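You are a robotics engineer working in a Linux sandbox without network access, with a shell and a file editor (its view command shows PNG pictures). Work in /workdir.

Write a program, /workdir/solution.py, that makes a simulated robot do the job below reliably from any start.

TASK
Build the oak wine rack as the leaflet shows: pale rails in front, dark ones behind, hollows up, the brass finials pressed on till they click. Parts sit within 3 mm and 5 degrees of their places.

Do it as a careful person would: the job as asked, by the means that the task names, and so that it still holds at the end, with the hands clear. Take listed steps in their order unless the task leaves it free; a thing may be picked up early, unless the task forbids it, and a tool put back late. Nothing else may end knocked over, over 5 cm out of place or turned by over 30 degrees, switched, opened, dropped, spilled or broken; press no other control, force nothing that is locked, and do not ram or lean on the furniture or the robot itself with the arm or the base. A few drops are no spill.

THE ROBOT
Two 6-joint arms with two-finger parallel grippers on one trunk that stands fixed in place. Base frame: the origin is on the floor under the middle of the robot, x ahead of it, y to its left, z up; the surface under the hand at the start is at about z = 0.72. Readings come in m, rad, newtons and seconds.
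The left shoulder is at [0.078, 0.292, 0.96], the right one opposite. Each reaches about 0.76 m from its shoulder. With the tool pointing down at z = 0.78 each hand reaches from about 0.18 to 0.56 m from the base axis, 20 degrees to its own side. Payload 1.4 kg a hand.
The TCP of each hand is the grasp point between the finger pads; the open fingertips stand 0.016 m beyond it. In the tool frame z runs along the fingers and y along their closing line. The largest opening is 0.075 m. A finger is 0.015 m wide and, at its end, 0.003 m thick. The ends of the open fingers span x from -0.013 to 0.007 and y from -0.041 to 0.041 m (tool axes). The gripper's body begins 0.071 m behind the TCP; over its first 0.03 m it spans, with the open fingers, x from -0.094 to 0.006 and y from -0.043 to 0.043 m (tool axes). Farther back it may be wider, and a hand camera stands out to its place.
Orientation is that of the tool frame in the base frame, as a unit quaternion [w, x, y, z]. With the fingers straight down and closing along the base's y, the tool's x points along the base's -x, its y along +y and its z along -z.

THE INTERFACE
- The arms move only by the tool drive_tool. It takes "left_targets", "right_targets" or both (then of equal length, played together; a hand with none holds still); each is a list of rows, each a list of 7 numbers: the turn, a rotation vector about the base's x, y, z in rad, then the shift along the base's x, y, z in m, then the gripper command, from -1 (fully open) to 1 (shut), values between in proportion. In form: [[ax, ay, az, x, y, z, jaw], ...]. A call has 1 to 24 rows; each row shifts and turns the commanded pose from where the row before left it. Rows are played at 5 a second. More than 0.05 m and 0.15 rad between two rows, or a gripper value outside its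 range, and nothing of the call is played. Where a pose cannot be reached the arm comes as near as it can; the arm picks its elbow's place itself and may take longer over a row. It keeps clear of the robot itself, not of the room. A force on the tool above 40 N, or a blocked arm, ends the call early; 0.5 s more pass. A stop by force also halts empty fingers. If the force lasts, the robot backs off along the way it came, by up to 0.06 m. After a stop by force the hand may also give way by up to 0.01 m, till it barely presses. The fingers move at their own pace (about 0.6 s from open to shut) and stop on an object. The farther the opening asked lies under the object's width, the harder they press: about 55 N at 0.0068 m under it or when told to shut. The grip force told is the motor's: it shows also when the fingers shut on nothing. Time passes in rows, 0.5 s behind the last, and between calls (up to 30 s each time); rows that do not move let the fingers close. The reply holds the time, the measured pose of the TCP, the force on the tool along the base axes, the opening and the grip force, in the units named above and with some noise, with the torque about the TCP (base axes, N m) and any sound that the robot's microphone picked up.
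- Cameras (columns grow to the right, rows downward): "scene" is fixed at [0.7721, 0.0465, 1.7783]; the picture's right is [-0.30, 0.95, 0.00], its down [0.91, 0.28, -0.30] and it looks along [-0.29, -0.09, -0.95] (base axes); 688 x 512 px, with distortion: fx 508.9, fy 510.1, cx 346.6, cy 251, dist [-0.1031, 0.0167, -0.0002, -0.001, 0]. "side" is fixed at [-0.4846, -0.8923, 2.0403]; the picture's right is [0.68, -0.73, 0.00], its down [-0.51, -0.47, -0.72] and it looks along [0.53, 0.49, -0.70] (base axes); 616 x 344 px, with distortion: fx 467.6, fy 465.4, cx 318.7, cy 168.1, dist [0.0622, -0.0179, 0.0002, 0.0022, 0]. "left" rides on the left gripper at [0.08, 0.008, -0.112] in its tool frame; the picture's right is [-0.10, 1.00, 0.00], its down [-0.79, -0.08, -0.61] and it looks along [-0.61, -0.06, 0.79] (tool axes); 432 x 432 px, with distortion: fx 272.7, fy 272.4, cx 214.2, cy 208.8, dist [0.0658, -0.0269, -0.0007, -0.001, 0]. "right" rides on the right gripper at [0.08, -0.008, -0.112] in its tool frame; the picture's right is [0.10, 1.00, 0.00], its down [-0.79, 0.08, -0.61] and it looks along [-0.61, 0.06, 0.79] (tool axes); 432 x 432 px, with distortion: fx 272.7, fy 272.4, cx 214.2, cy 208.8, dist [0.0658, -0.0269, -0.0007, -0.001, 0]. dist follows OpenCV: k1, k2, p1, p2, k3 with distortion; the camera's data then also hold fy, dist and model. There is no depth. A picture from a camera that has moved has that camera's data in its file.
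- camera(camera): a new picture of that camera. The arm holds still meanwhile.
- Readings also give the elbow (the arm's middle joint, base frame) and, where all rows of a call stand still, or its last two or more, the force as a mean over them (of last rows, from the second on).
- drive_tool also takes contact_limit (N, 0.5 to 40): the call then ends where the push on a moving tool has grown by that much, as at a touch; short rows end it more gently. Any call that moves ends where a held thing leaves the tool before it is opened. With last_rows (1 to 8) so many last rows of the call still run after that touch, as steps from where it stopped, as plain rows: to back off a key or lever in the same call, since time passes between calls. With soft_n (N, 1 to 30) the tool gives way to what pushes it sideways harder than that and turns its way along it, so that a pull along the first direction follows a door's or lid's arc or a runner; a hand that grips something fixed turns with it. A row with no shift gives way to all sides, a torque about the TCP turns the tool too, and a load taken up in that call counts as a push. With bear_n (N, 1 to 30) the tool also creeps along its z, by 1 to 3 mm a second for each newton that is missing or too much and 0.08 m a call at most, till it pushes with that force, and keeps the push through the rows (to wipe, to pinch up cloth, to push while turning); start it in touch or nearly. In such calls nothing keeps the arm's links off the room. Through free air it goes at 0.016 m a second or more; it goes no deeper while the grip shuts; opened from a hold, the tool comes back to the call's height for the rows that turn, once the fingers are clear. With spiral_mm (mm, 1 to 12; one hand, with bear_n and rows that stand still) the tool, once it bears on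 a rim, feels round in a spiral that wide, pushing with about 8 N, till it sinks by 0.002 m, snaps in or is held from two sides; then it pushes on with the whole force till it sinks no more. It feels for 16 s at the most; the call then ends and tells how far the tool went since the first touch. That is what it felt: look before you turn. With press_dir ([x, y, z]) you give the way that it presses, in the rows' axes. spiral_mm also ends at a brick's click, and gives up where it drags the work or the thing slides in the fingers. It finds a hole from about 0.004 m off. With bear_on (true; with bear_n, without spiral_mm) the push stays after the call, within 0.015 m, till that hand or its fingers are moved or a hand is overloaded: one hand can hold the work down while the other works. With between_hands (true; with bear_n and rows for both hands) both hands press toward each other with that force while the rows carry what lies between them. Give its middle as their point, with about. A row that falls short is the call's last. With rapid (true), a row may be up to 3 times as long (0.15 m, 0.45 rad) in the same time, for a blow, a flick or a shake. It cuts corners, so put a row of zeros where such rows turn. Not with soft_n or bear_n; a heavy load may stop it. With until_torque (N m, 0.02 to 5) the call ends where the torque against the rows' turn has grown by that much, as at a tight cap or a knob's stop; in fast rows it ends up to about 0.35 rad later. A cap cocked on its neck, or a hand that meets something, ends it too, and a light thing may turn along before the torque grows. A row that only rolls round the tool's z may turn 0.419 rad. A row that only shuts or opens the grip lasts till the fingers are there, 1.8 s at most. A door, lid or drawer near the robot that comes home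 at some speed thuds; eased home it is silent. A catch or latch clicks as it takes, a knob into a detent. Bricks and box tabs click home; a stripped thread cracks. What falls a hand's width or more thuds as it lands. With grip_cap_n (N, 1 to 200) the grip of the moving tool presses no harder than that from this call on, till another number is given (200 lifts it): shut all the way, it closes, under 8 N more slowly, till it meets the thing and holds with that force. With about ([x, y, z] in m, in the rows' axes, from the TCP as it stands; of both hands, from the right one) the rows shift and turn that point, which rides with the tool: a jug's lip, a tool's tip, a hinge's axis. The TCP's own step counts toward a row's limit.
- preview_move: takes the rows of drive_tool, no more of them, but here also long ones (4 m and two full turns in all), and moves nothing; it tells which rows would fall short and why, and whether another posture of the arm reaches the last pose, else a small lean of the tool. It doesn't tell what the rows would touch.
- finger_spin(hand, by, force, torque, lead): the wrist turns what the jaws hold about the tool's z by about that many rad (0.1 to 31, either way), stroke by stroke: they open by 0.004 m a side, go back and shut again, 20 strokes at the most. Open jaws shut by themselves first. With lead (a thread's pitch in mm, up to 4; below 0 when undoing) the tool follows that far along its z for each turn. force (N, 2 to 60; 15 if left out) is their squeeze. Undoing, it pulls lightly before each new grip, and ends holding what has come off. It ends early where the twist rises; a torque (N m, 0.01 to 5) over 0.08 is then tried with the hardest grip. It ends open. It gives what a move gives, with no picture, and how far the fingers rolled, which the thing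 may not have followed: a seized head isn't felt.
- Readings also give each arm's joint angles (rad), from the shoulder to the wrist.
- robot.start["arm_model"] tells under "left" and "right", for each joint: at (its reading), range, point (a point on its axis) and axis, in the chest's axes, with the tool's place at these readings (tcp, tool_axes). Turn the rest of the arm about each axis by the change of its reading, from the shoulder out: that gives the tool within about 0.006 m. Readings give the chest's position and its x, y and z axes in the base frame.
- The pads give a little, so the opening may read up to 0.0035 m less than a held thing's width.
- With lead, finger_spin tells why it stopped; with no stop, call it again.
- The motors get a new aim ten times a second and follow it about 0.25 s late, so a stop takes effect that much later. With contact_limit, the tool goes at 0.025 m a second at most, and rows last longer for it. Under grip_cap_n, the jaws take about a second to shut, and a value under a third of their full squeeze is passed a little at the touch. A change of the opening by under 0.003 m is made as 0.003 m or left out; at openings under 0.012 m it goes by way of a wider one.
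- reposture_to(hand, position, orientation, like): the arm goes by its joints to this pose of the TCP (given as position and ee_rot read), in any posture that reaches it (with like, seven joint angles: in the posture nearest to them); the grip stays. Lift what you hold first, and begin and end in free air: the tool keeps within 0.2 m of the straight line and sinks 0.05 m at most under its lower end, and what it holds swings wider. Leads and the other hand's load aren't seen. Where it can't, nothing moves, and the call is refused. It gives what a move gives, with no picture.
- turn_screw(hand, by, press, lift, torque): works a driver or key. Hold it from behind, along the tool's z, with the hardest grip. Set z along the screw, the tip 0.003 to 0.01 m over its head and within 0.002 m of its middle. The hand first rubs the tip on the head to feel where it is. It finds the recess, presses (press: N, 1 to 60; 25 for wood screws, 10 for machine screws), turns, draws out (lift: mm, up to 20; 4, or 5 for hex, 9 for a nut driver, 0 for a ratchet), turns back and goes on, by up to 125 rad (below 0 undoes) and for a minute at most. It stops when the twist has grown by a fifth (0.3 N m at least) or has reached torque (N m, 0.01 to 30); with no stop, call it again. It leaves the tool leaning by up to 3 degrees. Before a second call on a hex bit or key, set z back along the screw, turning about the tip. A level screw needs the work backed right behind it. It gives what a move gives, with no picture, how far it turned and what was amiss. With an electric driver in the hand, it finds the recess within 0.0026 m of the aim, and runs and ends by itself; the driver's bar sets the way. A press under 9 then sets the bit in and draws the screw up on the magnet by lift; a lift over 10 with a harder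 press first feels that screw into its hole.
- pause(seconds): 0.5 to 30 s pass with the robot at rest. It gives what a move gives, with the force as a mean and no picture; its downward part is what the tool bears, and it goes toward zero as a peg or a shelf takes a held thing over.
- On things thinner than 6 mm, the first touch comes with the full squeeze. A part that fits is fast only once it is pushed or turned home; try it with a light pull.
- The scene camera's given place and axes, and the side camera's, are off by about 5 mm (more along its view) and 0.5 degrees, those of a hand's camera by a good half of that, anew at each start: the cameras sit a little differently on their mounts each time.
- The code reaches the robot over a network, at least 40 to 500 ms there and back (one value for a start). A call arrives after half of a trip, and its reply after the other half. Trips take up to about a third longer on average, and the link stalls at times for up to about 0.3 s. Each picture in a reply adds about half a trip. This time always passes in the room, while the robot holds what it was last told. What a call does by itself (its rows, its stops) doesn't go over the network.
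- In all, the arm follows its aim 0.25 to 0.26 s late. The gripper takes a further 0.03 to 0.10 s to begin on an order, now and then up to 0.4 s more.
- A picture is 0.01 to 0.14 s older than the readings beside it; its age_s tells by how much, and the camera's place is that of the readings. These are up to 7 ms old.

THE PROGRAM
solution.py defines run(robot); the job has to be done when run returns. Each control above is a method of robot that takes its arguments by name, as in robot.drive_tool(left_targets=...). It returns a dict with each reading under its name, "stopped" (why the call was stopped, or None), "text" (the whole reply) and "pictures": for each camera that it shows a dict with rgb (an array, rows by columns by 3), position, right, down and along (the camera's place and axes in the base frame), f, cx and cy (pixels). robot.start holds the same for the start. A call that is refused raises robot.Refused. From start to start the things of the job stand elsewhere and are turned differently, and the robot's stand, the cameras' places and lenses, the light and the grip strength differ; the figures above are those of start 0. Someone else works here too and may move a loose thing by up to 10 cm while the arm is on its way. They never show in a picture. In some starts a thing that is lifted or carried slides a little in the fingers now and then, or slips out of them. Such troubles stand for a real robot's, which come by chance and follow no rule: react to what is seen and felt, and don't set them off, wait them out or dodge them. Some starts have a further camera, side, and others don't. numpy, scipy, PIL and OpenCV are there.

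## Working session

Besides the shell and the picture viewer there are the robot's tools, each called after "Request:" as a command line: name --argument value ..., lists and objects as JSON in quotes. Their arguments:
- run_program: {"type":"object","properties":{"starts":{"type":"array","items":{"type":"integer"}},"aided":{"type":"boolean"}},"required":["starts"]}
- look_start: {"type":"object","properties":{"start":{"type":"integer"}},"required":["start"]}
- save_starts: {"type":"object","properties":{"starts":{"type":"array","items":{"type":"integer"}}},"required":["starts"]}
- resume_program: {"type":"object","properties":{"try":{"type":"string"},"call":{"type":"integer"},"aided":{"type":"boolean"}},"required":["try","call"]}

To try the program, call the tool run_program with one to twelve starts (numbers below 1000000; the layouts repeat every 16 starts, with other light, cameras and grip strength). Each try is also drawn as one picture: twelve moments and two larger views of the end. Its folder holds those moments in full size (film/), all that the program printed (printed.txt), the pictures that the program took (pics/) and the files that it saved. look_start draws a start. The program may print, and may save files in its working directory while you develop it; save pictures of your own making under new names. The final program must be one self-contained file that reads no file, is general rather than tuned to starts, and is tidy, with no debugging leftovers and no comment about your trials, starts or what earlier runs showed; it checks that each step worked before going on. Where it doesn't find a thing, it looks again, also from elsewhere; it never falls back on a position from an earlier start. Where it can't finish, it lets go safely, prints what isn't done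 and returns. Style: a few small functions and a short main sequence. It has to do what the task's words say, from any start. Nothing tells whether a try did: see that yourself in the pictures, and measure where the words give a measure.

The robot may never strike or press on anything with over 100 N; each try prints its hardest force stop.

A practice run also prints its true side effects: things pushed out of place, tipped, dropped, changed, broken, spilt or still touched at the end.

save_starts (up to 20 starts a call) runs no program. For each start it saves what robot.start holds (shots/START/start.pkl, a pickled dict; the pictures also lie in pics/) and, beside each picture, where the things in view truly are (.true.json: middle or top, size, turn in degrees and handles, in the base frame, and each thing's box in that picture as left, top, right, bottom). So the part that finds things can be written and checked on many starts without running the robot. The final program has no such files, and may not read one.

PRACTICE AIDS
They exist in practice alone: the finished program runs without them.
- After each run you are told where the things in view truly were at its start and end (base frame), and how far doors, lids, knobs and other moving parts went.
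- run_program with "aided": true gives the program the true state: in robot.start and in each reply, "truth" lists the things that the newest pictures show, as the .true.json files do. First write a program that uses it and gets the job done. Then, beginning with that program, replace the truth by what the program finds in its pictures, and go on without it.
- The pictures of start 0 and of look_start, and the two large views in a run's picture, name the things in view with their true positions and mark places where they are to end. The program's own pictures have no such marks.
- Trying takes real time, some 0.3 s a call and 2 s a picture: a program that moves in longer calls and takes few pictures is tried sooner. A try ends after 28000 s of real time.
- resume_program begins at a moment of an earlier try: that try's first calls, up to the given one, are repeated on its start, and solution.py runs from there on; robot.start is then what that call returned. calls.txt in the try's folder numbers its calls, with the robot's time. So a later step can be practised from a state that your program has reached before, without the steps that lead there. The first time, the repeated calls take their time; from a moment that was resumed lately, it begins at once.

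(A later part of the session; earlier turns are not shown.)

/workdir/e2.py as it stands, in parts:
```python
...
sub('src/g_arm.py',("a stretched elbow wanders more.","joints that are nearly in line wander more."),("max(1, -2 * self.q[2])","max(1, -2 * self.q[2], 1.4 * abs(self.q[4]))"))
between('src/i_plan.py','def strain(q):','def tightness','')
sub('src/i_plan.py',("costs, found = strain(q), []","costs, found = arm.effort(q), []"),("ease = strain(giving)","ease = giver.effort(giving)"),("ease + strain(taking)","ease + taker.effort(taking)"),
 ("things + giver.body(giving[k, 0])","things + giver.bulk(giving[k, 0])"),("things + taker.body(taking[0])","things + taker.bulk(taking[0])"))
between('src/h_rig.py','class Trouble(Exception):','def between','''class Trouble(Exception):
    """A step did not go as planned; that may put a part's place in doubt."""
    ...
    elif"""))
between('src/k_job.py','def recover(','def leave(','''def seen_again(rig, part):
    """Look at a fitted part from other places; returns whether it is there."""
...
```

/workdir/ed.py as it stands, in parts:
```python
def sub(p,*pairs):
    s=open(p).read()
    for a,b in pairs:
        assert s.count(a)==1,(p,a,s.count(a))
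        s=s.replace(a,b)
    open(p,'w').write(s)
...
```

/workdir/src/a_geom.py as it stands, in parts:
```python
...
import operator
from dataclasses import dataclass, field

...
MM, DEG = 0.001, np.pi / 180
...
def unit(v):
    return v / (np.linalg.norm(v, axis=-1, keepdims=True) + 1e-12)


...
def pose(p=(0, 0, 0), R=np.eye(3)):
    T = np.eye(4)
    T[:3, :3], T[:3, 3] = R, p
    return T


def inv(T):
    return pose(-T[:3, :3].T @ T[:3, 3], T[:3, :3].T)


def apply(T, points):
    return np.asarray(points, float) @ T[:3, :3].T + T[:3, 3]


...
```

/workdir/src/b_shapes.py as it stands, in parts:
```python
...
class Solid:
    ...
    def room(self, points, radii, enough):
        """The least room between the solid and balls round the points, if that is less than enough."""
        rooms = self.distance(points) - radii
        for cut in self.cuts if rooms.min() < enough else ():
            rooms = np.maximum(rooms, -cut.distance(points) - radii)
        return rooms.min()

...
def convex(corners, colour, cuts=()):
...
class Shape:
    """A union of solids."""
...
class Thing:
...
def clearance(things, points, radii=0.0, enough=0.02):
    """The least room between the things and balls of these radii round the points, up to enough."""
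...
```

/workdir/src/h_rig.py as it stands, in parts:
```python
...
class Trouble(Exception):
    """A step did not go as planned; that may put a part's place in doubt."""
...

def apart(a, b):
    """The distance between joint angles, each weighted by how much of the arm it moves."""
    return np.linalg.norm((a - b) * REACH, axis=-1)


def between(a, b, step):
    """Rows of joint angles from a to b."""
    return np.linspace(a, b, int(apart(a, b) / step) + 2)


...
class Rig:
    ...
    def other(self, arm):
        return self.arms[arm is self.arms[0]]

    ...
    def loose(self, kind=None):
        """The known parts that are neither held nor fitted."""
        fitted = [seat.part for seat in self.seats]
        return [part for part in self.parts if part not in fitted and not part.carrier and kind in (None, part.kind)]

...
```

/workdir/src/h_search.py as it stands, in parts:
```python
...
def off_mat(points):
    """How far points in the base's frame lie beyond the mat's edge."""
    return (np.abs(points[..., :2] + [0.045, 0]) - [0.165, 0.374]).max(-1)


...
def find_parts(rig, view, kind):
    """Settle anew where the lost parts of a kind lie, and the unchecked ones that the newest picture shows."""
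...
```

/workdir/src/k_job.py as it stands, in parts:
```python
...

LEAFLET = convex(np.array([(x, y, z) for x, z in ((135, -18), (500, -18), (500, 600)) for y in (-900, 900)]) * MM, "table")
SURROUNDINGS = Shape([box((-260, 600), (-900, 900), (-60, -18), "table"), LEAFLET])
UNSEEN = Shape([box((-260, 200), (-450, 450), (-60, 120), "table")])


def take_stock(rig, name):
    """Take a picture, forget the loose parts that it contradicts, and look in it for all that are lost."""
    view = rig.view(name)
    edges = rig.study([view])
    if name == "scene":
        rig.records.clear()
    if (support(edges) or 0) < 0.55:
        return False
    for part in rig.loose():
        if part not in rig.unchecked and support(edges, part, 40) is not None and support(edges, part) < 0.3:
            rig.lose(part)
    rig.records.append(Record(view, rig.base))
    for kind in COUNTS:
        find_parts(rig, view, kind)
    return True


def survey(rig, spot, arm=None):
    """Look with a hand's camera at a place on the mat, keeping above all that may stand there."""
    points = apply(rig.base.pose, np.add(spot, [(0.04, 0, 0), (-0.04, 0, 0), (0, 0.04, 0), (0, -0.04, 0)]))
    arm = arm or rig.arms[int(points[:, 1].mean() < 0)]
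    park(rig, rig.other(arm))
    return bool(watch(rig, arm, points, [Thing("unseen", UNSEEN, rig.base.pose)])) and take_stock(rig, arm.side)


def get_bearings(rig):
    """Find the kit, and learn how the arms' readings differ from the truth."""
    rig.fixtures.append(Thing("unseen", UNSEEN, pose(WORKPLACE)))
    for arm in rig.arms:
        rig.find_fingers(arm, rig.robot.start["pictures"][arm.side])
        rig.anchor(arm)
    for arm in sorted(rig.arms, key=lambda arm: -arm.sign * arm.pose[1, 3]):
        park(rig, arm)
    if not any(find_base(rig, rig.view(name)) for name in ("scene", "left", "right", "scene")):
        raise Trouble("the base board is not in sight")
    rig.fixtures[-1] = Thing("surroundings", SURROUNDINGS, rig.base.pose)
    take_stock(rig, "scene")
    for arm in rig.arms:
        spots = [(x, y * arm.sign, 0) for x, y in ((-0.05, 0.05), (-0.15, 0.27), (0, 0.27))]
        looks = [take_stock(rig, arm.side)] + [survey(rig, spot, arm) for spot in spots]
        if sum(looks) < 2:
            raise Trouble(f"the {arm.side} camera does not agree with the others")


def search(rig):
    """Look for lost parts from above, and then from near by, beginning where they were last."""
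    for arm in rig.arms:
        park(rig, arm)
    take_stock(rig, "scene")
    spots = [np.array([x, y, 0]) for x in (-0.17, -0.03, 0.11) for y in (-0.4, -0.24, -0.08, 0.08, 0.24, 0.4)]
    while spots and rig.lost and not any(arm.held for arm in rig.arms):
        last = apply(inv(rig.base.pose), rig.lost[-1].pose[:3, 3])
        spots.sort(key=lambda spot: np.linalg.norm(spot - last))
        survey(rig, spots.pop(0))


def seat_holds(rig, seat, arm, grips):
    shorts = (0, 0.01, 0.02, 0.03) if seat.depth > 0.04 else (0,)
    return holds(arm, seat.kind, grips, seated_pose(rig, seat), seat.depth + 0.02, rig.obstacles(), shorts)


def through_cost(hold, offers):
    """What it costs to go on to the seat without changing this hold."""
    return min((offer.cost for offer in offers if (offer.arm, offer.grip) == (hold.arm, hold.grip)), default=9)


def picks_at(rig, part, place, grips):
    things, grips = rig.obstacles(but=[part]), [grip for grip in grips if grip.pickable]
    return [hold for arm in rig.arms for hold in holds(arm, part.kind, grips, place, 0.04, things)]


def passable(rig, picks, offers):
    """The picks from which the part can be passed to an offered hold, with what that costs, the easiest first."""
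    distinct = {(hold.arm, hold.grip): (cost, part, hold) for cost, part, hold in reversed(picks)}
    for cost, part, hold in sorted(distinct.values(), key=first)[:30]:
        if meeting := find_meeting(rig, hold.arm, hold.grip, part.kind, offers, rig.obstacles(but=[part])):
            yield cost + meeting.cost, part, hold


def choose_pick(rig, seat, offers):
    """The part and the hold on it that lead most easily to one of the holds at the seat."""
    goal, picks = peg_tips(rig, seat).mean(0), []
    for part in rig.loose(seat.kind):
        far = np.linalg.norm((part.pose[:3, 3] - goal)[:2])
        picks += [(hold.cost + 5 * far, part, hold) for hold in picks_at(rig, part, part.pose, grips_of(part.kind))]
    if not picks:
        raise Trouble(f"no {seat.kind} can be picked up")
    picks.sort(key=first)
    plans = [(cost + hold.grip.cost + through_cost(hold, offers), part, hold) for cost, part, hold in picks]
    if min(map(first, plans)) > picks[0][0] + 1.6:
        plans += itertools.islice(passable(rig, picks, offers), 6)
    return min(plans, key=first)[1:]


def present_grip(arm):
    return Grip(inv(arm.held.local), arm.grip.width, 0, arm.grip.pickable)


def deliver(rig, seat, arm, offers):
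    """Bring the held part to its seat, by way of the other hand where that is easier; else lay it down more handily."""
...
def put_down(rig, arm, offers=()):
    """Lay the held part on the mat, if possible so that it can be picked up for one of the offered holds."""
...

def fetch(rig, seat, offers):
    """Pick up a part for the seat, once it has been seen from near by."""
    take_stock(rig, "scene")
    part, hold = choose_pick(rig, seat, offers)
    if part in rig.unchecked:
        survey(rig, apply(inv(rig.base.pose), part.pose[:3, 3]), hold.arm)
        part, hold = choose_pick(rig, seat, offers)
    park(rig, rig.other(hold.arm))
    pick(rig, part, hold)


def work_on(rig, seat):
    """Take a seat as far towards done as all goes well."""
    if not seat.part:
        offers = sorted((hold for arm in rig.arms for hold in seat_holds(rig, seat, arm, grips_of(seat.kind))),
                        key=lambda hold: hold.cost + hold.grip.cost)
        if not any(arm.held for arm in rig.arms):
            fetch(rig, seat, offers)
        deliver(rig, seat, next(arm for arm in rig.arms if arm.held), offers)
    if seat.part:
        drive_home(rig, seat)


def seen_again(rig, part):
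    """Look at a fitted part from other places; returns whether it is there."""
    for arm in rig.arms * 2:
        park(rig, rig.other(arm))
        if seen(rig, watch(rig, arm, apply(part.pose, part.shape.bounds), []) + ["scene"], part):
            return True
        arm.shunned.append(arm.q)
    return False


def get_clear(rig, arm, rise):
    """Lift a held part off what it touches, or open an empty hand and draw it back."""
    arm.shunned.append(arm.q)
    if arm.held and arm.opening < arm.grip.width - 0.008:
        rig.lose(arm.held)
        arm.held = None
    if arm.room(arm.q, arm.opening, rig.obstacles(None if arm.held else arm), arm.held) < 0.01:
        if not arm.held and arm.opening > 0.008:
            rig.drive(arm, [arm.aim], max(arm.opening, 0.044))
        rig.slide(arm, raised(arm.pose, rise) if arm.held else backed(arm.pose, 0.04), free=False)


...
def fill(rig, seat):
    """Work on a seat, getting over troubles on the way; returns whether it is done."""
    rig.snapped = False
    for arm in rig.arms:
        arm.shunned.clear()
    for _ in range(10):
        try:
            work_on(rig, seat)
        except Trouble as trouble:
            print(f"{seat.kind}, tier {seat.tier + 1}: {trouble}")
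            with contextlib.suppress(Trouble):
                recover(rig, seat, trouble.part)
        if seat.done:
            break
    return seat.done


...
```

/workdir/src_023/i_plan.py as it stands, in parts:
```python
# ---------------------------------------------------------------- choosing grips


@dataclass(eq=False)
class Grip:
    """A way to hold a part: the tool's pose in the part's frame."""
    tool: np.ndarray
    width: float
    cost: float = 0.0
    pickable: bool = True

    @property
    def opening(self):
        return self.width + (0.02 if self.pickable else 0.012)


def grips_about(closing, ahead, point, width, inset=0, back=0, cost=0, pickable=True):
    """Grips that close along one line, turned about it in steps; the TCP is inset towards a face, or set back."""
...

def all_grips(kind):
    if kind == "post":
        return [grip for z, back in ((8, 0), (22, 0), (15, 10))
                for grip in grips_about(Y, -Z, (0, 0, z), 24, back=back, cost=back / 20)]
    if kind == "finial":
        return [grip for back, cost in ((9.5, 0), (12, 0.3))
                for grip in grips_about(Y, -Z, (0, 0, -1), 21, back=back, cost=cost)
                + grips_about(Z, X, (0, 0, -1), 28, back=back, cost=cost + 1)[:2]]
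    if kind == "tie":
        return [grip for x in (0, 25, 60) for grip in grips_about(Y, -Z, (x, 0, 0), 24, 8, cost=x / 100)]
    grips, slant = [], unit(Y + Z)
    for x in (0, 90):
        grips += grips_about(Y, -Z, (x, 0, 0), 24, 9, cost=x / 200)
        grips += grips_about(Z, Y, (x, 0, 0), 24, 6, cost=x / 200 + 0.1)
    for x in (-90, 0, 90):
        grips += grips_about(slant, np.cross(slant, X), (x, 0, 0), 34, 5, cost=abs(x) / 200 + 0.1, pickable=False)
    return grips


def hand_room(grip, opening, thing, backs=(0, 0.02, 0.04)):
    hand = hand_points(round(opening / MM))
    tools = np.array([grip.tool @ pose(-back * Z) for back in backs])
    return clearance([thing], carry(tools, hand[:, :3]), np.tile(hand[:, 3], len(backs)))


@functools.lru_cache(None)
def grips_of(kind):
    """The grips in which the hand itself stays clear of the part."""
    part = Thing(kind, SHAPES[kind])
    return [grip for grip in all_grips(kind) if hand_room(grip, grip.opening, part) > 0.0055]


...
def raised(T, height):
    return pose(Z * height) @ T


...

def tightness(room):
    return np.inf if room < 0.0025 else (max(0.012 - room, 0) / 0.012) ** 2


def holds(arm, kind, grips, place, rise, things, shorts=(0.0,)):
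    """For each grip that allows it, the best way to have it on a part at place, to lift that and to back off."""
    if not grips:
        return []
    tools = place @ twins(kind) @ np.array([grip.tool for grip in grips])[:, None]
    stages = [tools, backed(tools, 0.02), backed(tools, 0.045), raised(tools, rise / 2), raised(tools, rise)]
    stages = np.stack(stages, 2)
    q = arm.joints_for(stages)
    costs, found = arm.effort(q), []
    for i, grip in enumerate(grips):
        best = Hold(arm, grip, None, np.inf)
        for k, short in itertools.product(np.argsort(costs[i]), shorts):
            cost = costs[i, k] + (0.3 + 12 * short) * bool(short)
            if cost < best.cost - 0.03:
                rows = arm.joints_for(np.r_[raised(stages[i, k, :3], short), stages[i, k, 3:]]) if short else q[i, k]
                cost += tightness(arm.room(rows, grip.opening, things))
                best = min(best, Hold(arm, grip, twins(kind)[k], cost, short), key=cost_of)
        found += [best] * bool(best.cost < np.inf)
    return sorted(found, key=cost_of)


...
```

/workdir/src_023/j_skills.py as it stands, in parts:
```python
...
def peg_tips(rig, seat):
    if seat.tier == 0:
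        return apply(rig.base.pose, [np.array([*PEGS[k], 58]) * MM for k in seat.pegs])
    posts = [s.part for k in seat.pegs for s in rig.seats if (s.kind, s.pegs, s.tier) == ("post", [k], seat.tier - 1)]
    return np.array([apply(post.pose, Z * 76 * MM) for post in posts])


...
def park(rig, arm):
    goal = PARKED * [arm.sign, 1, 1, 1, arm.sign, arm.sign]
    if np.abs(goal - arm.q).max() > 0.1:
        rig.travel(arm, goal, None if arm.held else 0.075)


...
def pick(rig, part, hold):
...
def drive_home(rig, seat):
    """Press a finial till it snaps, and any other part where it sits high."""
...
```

```bash
cd /workdir && python3 - <<'EOF'
from ed import *
# grips
sub('src/i_plan.py',("""    pickable: bool = True

    @property
    def opening(self):
        return self.width + (0.02 if self.pickable else 0.012)
""","""    pickable: bool = True
    spare: float = SPARES[0]

    @property
    def opening(self):
        return self.width + (self.spare if self.pickable else 0.012)
"""),
("""# ---------------------------------------------------------------- choosing grips

""","""# ---------------------------------------------------------------- choosing grips

SPARES = (0.02, 0.014, 0.008)

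"""))
between('src/i_plan.py','def all_grips','def hand_room','''def all_grips(kind, awkward):
    """The usual grips and, for parts that lie awkwardly, some shallower ones."""
    if kind == "post":
        return [grip for z, back in ((8, 0), (22, 0), (15, 10)) + ((27, 11), (0, 11), (-14, 11), (-26, 11)) * awkward
                for grip in grips_about(Y, -Z, (0, 0, z), 24, back=back, cost=back / 20)]
    if kind == "finial":
        return [grip for back, cost in ((9.5, 0), (12, 0.3))
                for grip in grips_about(Y, -Z, (0, 0, -1), 21, back=back, cost=cost)
                + grips_about(Z, X, (0, 0, -1), 28, back=back, cost=cost + 1)[:2]]
    if kind == "tie":
        return [grip for x in (0, 25, 60) for grip in grips_about(Y, -Z, (x, 0, 0), 24, 8, cost=x / 100)
                + (grips_about(Y, -Z, (x, 0, 0), 24, 14) + grips_about(Z, Y, (x, 0, 0), 8, 9)) * awkward]
    grips, slant = [], unit(Y + Z)
    for x in (0, 90) + (-90, 113, -113) * awkward:
        grips += grips_about(Y, -Z, (x, 0, 0), 24, 9 + 4 * awkward, cost=abs(x) / 200)
        grips += grips_about(Z, Y, (x, 0, 0), 24, 6 + 7 * awkward, cost=abs(x) / 200 + 0.1)
    for x in (-90, 0, 90):
        grips += grips_about(slant, np.cross(slant, X), (x, 0, 0), 34, 5, cost=abs(x) / 200 + 0.1, pickable=False)
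    return grips


''')
sub('src/i_plan.py',('''def grips_of(kind):
    """The grips in which the hand itself stays clear of the part."""
    part = Thing(kind, SHAPES[kind])
    return [grip for grip in all_grips(kind) if hand_room(grip, grip.opening, part) > 0.0055]
''','''def grips_of(kind, spare=SPARES[0]):
    """The grips in which the hand itself stays clear of the part, opened so much wider than that."""
    part, grips = Thing(kind, SHAPES[kind]), all_grips(kind, spare < SPARES[0])
    return [replace(grip, spare=spare) for grip in grips if hand_room(grip, grip.opening, part) > 0.0055]
'''),
('''def tightness(room):
    return np.inf if room < 0.0025 else (max(0.012 - room, 0) / 0.012) ** 2
''','''def tightness(room, grip):
    least = np.interp(grip.spare, SPARES[::-1], (-0.002, 0.001, 0.0025))
    return np.inf if room < least else (max(0.012 - room, 0) / 0.012) ** 2
'''),("cost += tightness(arm.room(rows, grip.opening, things))","cost += tightness(arm.room(rows, grip.opening, things), grip)"))
sub('src/a_geom.py',("from dataclasses import dataclass, field","from dataclasses import dataclass, field, replace"))
sub('src/h_rig.py',('''def apart(a, b):''','''class Impasse(Exception):
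    """The job cannot go on."""


def apart(a, b):'''))
# job
between('src/k_job.py','LEAFLET = ','def take_stock','''UNSEEN = Shape([box((-260, 200), (-450, 450), (-60, 120), "table")])


def on_base(rig, part):
    """Points on a part's surface in the base's frame."""
    return apply(inv(rig.base.pose) @ part.pose, part.shape.skin)


def surroundings(rig):
    """The table and, as a slope close behind the mat, the leaflet; a part that lies there pushes the slope back."""
    points = max([on_base(rig, part) / MM for part in rig.loose()] + [np.zeros((1, 3))], key=lambda p: p[:, 0].max())
    ys, feet = [-900, *(points[:, 1].mean() + [-200, 200]), 900], [135, max(135, points[:, 0].max() + 20), 135]
    slopes = [[(x, y, z) for x, z in ((foot, -18), (foot + 365, -18), (foot + 365, 600)) for y in ys[k:k + 2]]
              for k, foot in enumerate(feet)]
    solids = [box((-260, 600), (-900, 900), (-60, -18), "table")] + [convex(np.array(s) * MM, "table") for s in slopes]
    return Thing("surroundings", Shape(solids), rig.base.pose)


''')
sub('src/k_job.py',("""        find_parts(rig, view, kind)
    return True
""","""        find_parts(rig, view, kind)
    rig.fixtures[-1] = surroundings(rig)
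    return True
"""),
("""    rig.fixtures[-1] = Thing("surroundings", SURROUNDINGS, rig.base.pose)
""","""    rig.fixtures[-1] = surroundings(rig)
"""),
("""            raise Trouble(f"the {arm.side} camera does not agree with the others")
""","""            raise Trouble(f"the {arm.side} camera does not agree with the others")
    if rig.lost:
        search(rig)


def check_parts(rig):
    \"\"\"Look from near by at the parts that have been seen only from afar.\"\"\"
    for _ in range(8):
        if rig.unchecked:
            spot = on_base(rig, rig.unchecked[0]).mean(0)
            survey(rig, spot)
            rig.unchecked = [part for part in rig.unchecked if np.linalg.norm(on_base(rig, part).mean(0) - spot) > 0.02]
"""))
between('src/k_job.py','def search','def seat_holds','''def search(rig):
    """Look for lost parts from above, and then from near by, beginning where they were last."""
    for arm in rig.arms:
        park(rig, arm)
    take_stock(rig, "scene")
    spots = [np.array([x, y, 0]) for x in (-0.17, -0.03, 0.11) for y in (-0.4, -0.24, -0.08, 0.08, 0.24, 0.4)]
    while spots and not any(arm.held for arm in rig.arms):
        check_parts(rig)
        if not rig.lost:
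            break
        last = on_base(rig, rig.lost[-1]).mean(0)
        spots.sort(key=lambda spot: np.linalg.norm(spot - last))
        survey(rig, spots.pop(0))


''')
between('src/k_job.py','def choose_pick','def present_grip','''def room_between(part, other, rise=0.0):
    return clearance([Thing(other.kind, other.shape, other.pose)], apply(raised(part.pose, rise), part.shape.skin), 0, 0.1)


def possible_picks(rig, parts):
    """Holds on those of the parts that no other lies on; tighter ones only where there are no easier."""
    parts = [part for part in parts if all(room_between(part, other, 0.01) > -0.004 for other in rig.loose() if other is not part)]
    tiers = ([(part, hold) for part in parts for hold in picks_at(rig, part, part.pose, grips_of(part.kind, spare))]
             for spare in SPARES)
    return next(filter(None, tiers), [])


def has_strayed(rig, part):
    """Whether a part lies on the base board or off the mat."""
    points = on_base(rig, part)
    return (np.abs(points[:, :2]) < [0.1, 0.125]).all(1).any() or off_mat(points).max() > 0.01


def choose_pick(rig, seat, offers):
    """The part and the hold that lead most easily to a hold at the seat; else a part that is in the way, or None."""
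    goal, parts = peg_tips(rig, seat).mean(0), rig.loose(seat.kind)
    picks = possible_picks(rig, [part for part in parts if has_strayed(rig, part)]) or possible_picks(rig, parts)
    if not picks:
        near = [other for other in rig.loose() if any(room_between(part, other) < 0.03 for part in parts)]
        return min(possible_picks(rig, near), key=lambda p: p[1].cost + 100 * min(room_between(part, p[0]) for part in parts), default=None)
    picks = sorted(((hold.cost + 5 * np.linalg.norm((part.pose[:3, 3] - goal)[:2]), part, hold) for part, hold in picks), key=first)
    plans = [(cost + hold.grip.cost + through_cost(hold, offers), part, hold) for cost, part, hold in picks]
    if min(map(first, plans)) > picks[0][0] + 1.6:
        plans += itertools.islice(passable(rig, picks, offers), 6)
    return min(plans, key=first)[1:]


''')
between('src/k_job.py','def fetch','def seen_again','''def fetch(rig, seat, offers):
    """Pick up a part for the seat, or one that keeps the hands from it."""
    take_stock(rig, "scene")
    check_parts(rig)
    choice = choose_pick(rig, seat, offers)
    if not choice:
        search(rig)
        choice = choose_pick(rig, seat, offers)
    if not choice:
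        raise Impasse(f"no {seat.kind} can be picked up")
    part, hold = choice
    park(rig, rig.other(hold.arm))
    pick(rig, part, hold)


def work_on(rig, seat):
    """Take a seat as far towards done as all goes well."""
    if not seat.part:
        offers = sorted((hold for arm in rig.arms for hold in seat_holds(rig, seat, arm, grips_of(seat.kind))),
                        key=lambda hold: hold.cost + hold.grip.cost)
        if not any(arm.held for arm in rig.arms):
            fetch(rig, seat, offers)
        arm = next(arm for arm in rig.arms if arm.held)
        if arm.held.kind == seat.kind:
            deliver(rig, seat, arm, offers)
        else:
            put_down(rig, arm)
    if seat.part:
        drive_home(rig, seat)


''')
sub('src/k_job.py',("arm.opening < arm.grip.width - 0.008","arm.opening < max(arm.grip.width - 0.008, 0.004)"),
("    except Trouble as trouble:\n        print(trouble)","    except (Trouble, Impasse) as trouble:\n        print(trouble)"))
EOF
grep -n "SURROUND\|LEAFLET\|unchecked" dry.py lv.py t39.py dev.py | cut -c1-160; cat dry.py | head -60
```

```text
dry.py:43:    rig.fixtures.append(Thing('s',SURROUNDINGS,pose(O)));return rig,O
dev.py:81:    d['rig'].unchecked=list(d['rig'].unchecked);d['rig'].records=[]
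dev.py:110:    old=[p for p in rig.parts if p not in rig.unchecked];FOUND.clear();t0=time.process_time();QUIET[0]=1;_fp(rig,views,kind);QUIET[0]=0
dev.py:115:    if new: log('  found',kind,*[ag(p)+'?'*(p in rig.unchecked)+' '+rel(rig,p.pose) for p in new],*(['(L %.2f %s)'%(f.agreement,rel(rig,f.pose)) for 
# dry run of the planner with a perfect fake robot
import os;os.environ['OMP_NUM_THREADS']='1'
import lib
from lib import *
class Fake: pass
PATHS=[]
def desc(h):
    T=h.grip.tool;return '%s p%s z%s y%s c%.2f s%d'%(h.arm.side[0],(T[:3,3]*1e3).round().astype(int),T[:3,2].round(1),T[:3,1].round(1),h.cost,h.short*1e3)
def fdrive(self,arm,aims,opening=None,rest=2,rapid=False):
    if opening is not None: arm.opening=max(opening,arm.grip.width if arm.held else 0)
Rig.drive=fdrive
def ffollow(self,arm,path,speed,opening=None):
    if arm.held and speed>0.09: rows=paced([arm.q,*path],speed);PATHS.append((arm.held.kind,inv(self.base.pose)@arm.links(rows)[6]@arm.held.local,[(p.kind,inv(self.base.pose)@p.pose) for p in self.parts if p is not arm.held]));INFO.append('T%d/%.0f'%(len(rows),self.hazard(arm.held.shape,arm.links(rows)[6]@arm.held.local).sum()))
    arm.q=arm.aim=np.array(path[-1]);fdrive(self,arm,None,opening);INFO.append(len(path)) if speed>0.1 and len(path)>1 else 0
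Rig.follow=ffollow
Rig.look=lambda *a,**k:None
lib.seen=lambda *a:True
lib.push_down=lambda rig,*a:setattr(rig,'snapped',True)
lib.take_stock=lambda *a:True
_pp=lib.pressing_pose
def fpp(rig,point):
    arm,tool=_pp(rig,point);q=arm.joints_for(tool);g=jacobian(arm.links(q)[:,0],point)[2]/STIFFNESS;INFO.append('press %s give %s z%s'%(arm.side[0],(g*1e3).round().astype(int),tool[:3,2].round(1))+(' WEAK' if np.abs(g).sum()>0.024 else ''));return arm,tool
lib.pressing_pose=fpp
def fgrasp(rig,part,hold):
    part.reset(inv(hold.grip.tool),spread(0,0),hold.arm);hold.arm.held,hold.arm.grip=part,hold.grip;hold.arm.opening=hold.grip.width
    INFO.append('G '+desc(hold))
lib.grasp=fgrasp
lib.engage=lambda rig,arm,seat,twin,cams:(rig.slide(arm,raised(seated_pose(rig,seat),seat.depth+0.006)@twin@inv(arm.held.local)),INFO.append('cams%d'%len(cams)))
Rig.settle_at=lambda *a:0
_place=lib.place
def fplace(rig,seat,hold): INFO.append('P c%.2f s%d J3 %.2f'%(hold.cost,hold.short*1e3,hold.arm.joints_for(seated_pose(rig,seat)@hold.tool)[2]));return _place(rig,seat,hold)
lib.place=fplace
_pd=lib.put_down
def fpd(rig,arm,*a): INFO.append('PUTDOWN');_pd(rig,arm,*a)
lib.put_down=fpd
def make(s,lying=None):
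    r=Fake();r.start=pickle.load(open(f'shots/{s}/start.pkl','rb'));rig=Rig(r);O=origin(s)
    rig.base.reset(pose(O),spread(0,0))
    for k,T in nominal(O):
        p=next(p for p in rig.lost if p.kind==k);rig.lost.remove(p);rig.parts.append(p)
        if k=='finial' and lying is not None and lying: T=pose(T[:3,3]-Z*0.004,turn(Z*lying.pop())@turn(X*np.pi/2))
        p.reset(T,spread(0,0))
    rig.fixtures.append(Thing('s',SURROUNDINGS,pose(O)));return rig,O
if __name__=='__main__':
  for s in map(int,sys.argv[2:]):
    rig,O=make(s,list(np.random.default_rng(s).uniform(0,6.28,4)) if 'l' in sys.argv[1] else None);print('==',s,O);INFO=[]
    for a in rig.arms: park(rig,a)
    for i,seat in enumerate(rig.seats):
        INFO=[];t0=time.time();rig.snapped=False
        try:
            if 'f' in sys.argv[1] and seat.kind!='finial' or 'd' in sys.argv[1] and seat.kind!='dark rail': raise KeyError
            for _ in range(3):
                if not seat.part: work_on(rig,seat)
        except Trouble as t: INFO.append('TROUBLE '+str(t))
        except KeyError: INFO=None
        if not seat.part:
            held=[a.held for a in rig.arms if a.held];p=held[0] if held else rig.loose(seat.kind)[0];p.reset(seated_pose(rig,seat),spread(0,0));seat.part=p
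            for a in rig.arms: a.held=None;a.q=a.aim=PARKED*[a.sign,1,1,1,a.sign,a.sign]
        if INFO is not None and ('v' in sys.argv[1] or 'TROUBLE' in str(INFO) or 'cams1' in INFO or str(INFO).count('G ')>1 or 'WEAK' in str(INFO) or 'J3 -0.9' in str(INFO) or 'J3 -1' in str(INFO)): print(i,seat.kind,seat.pegs,*INFO,'%.0fs'%(time.time()-t0),flush=True)
    pickle.dump(PATHS,open(f'v/paths{s}.pkl','wb'));PATHS.clear()
```

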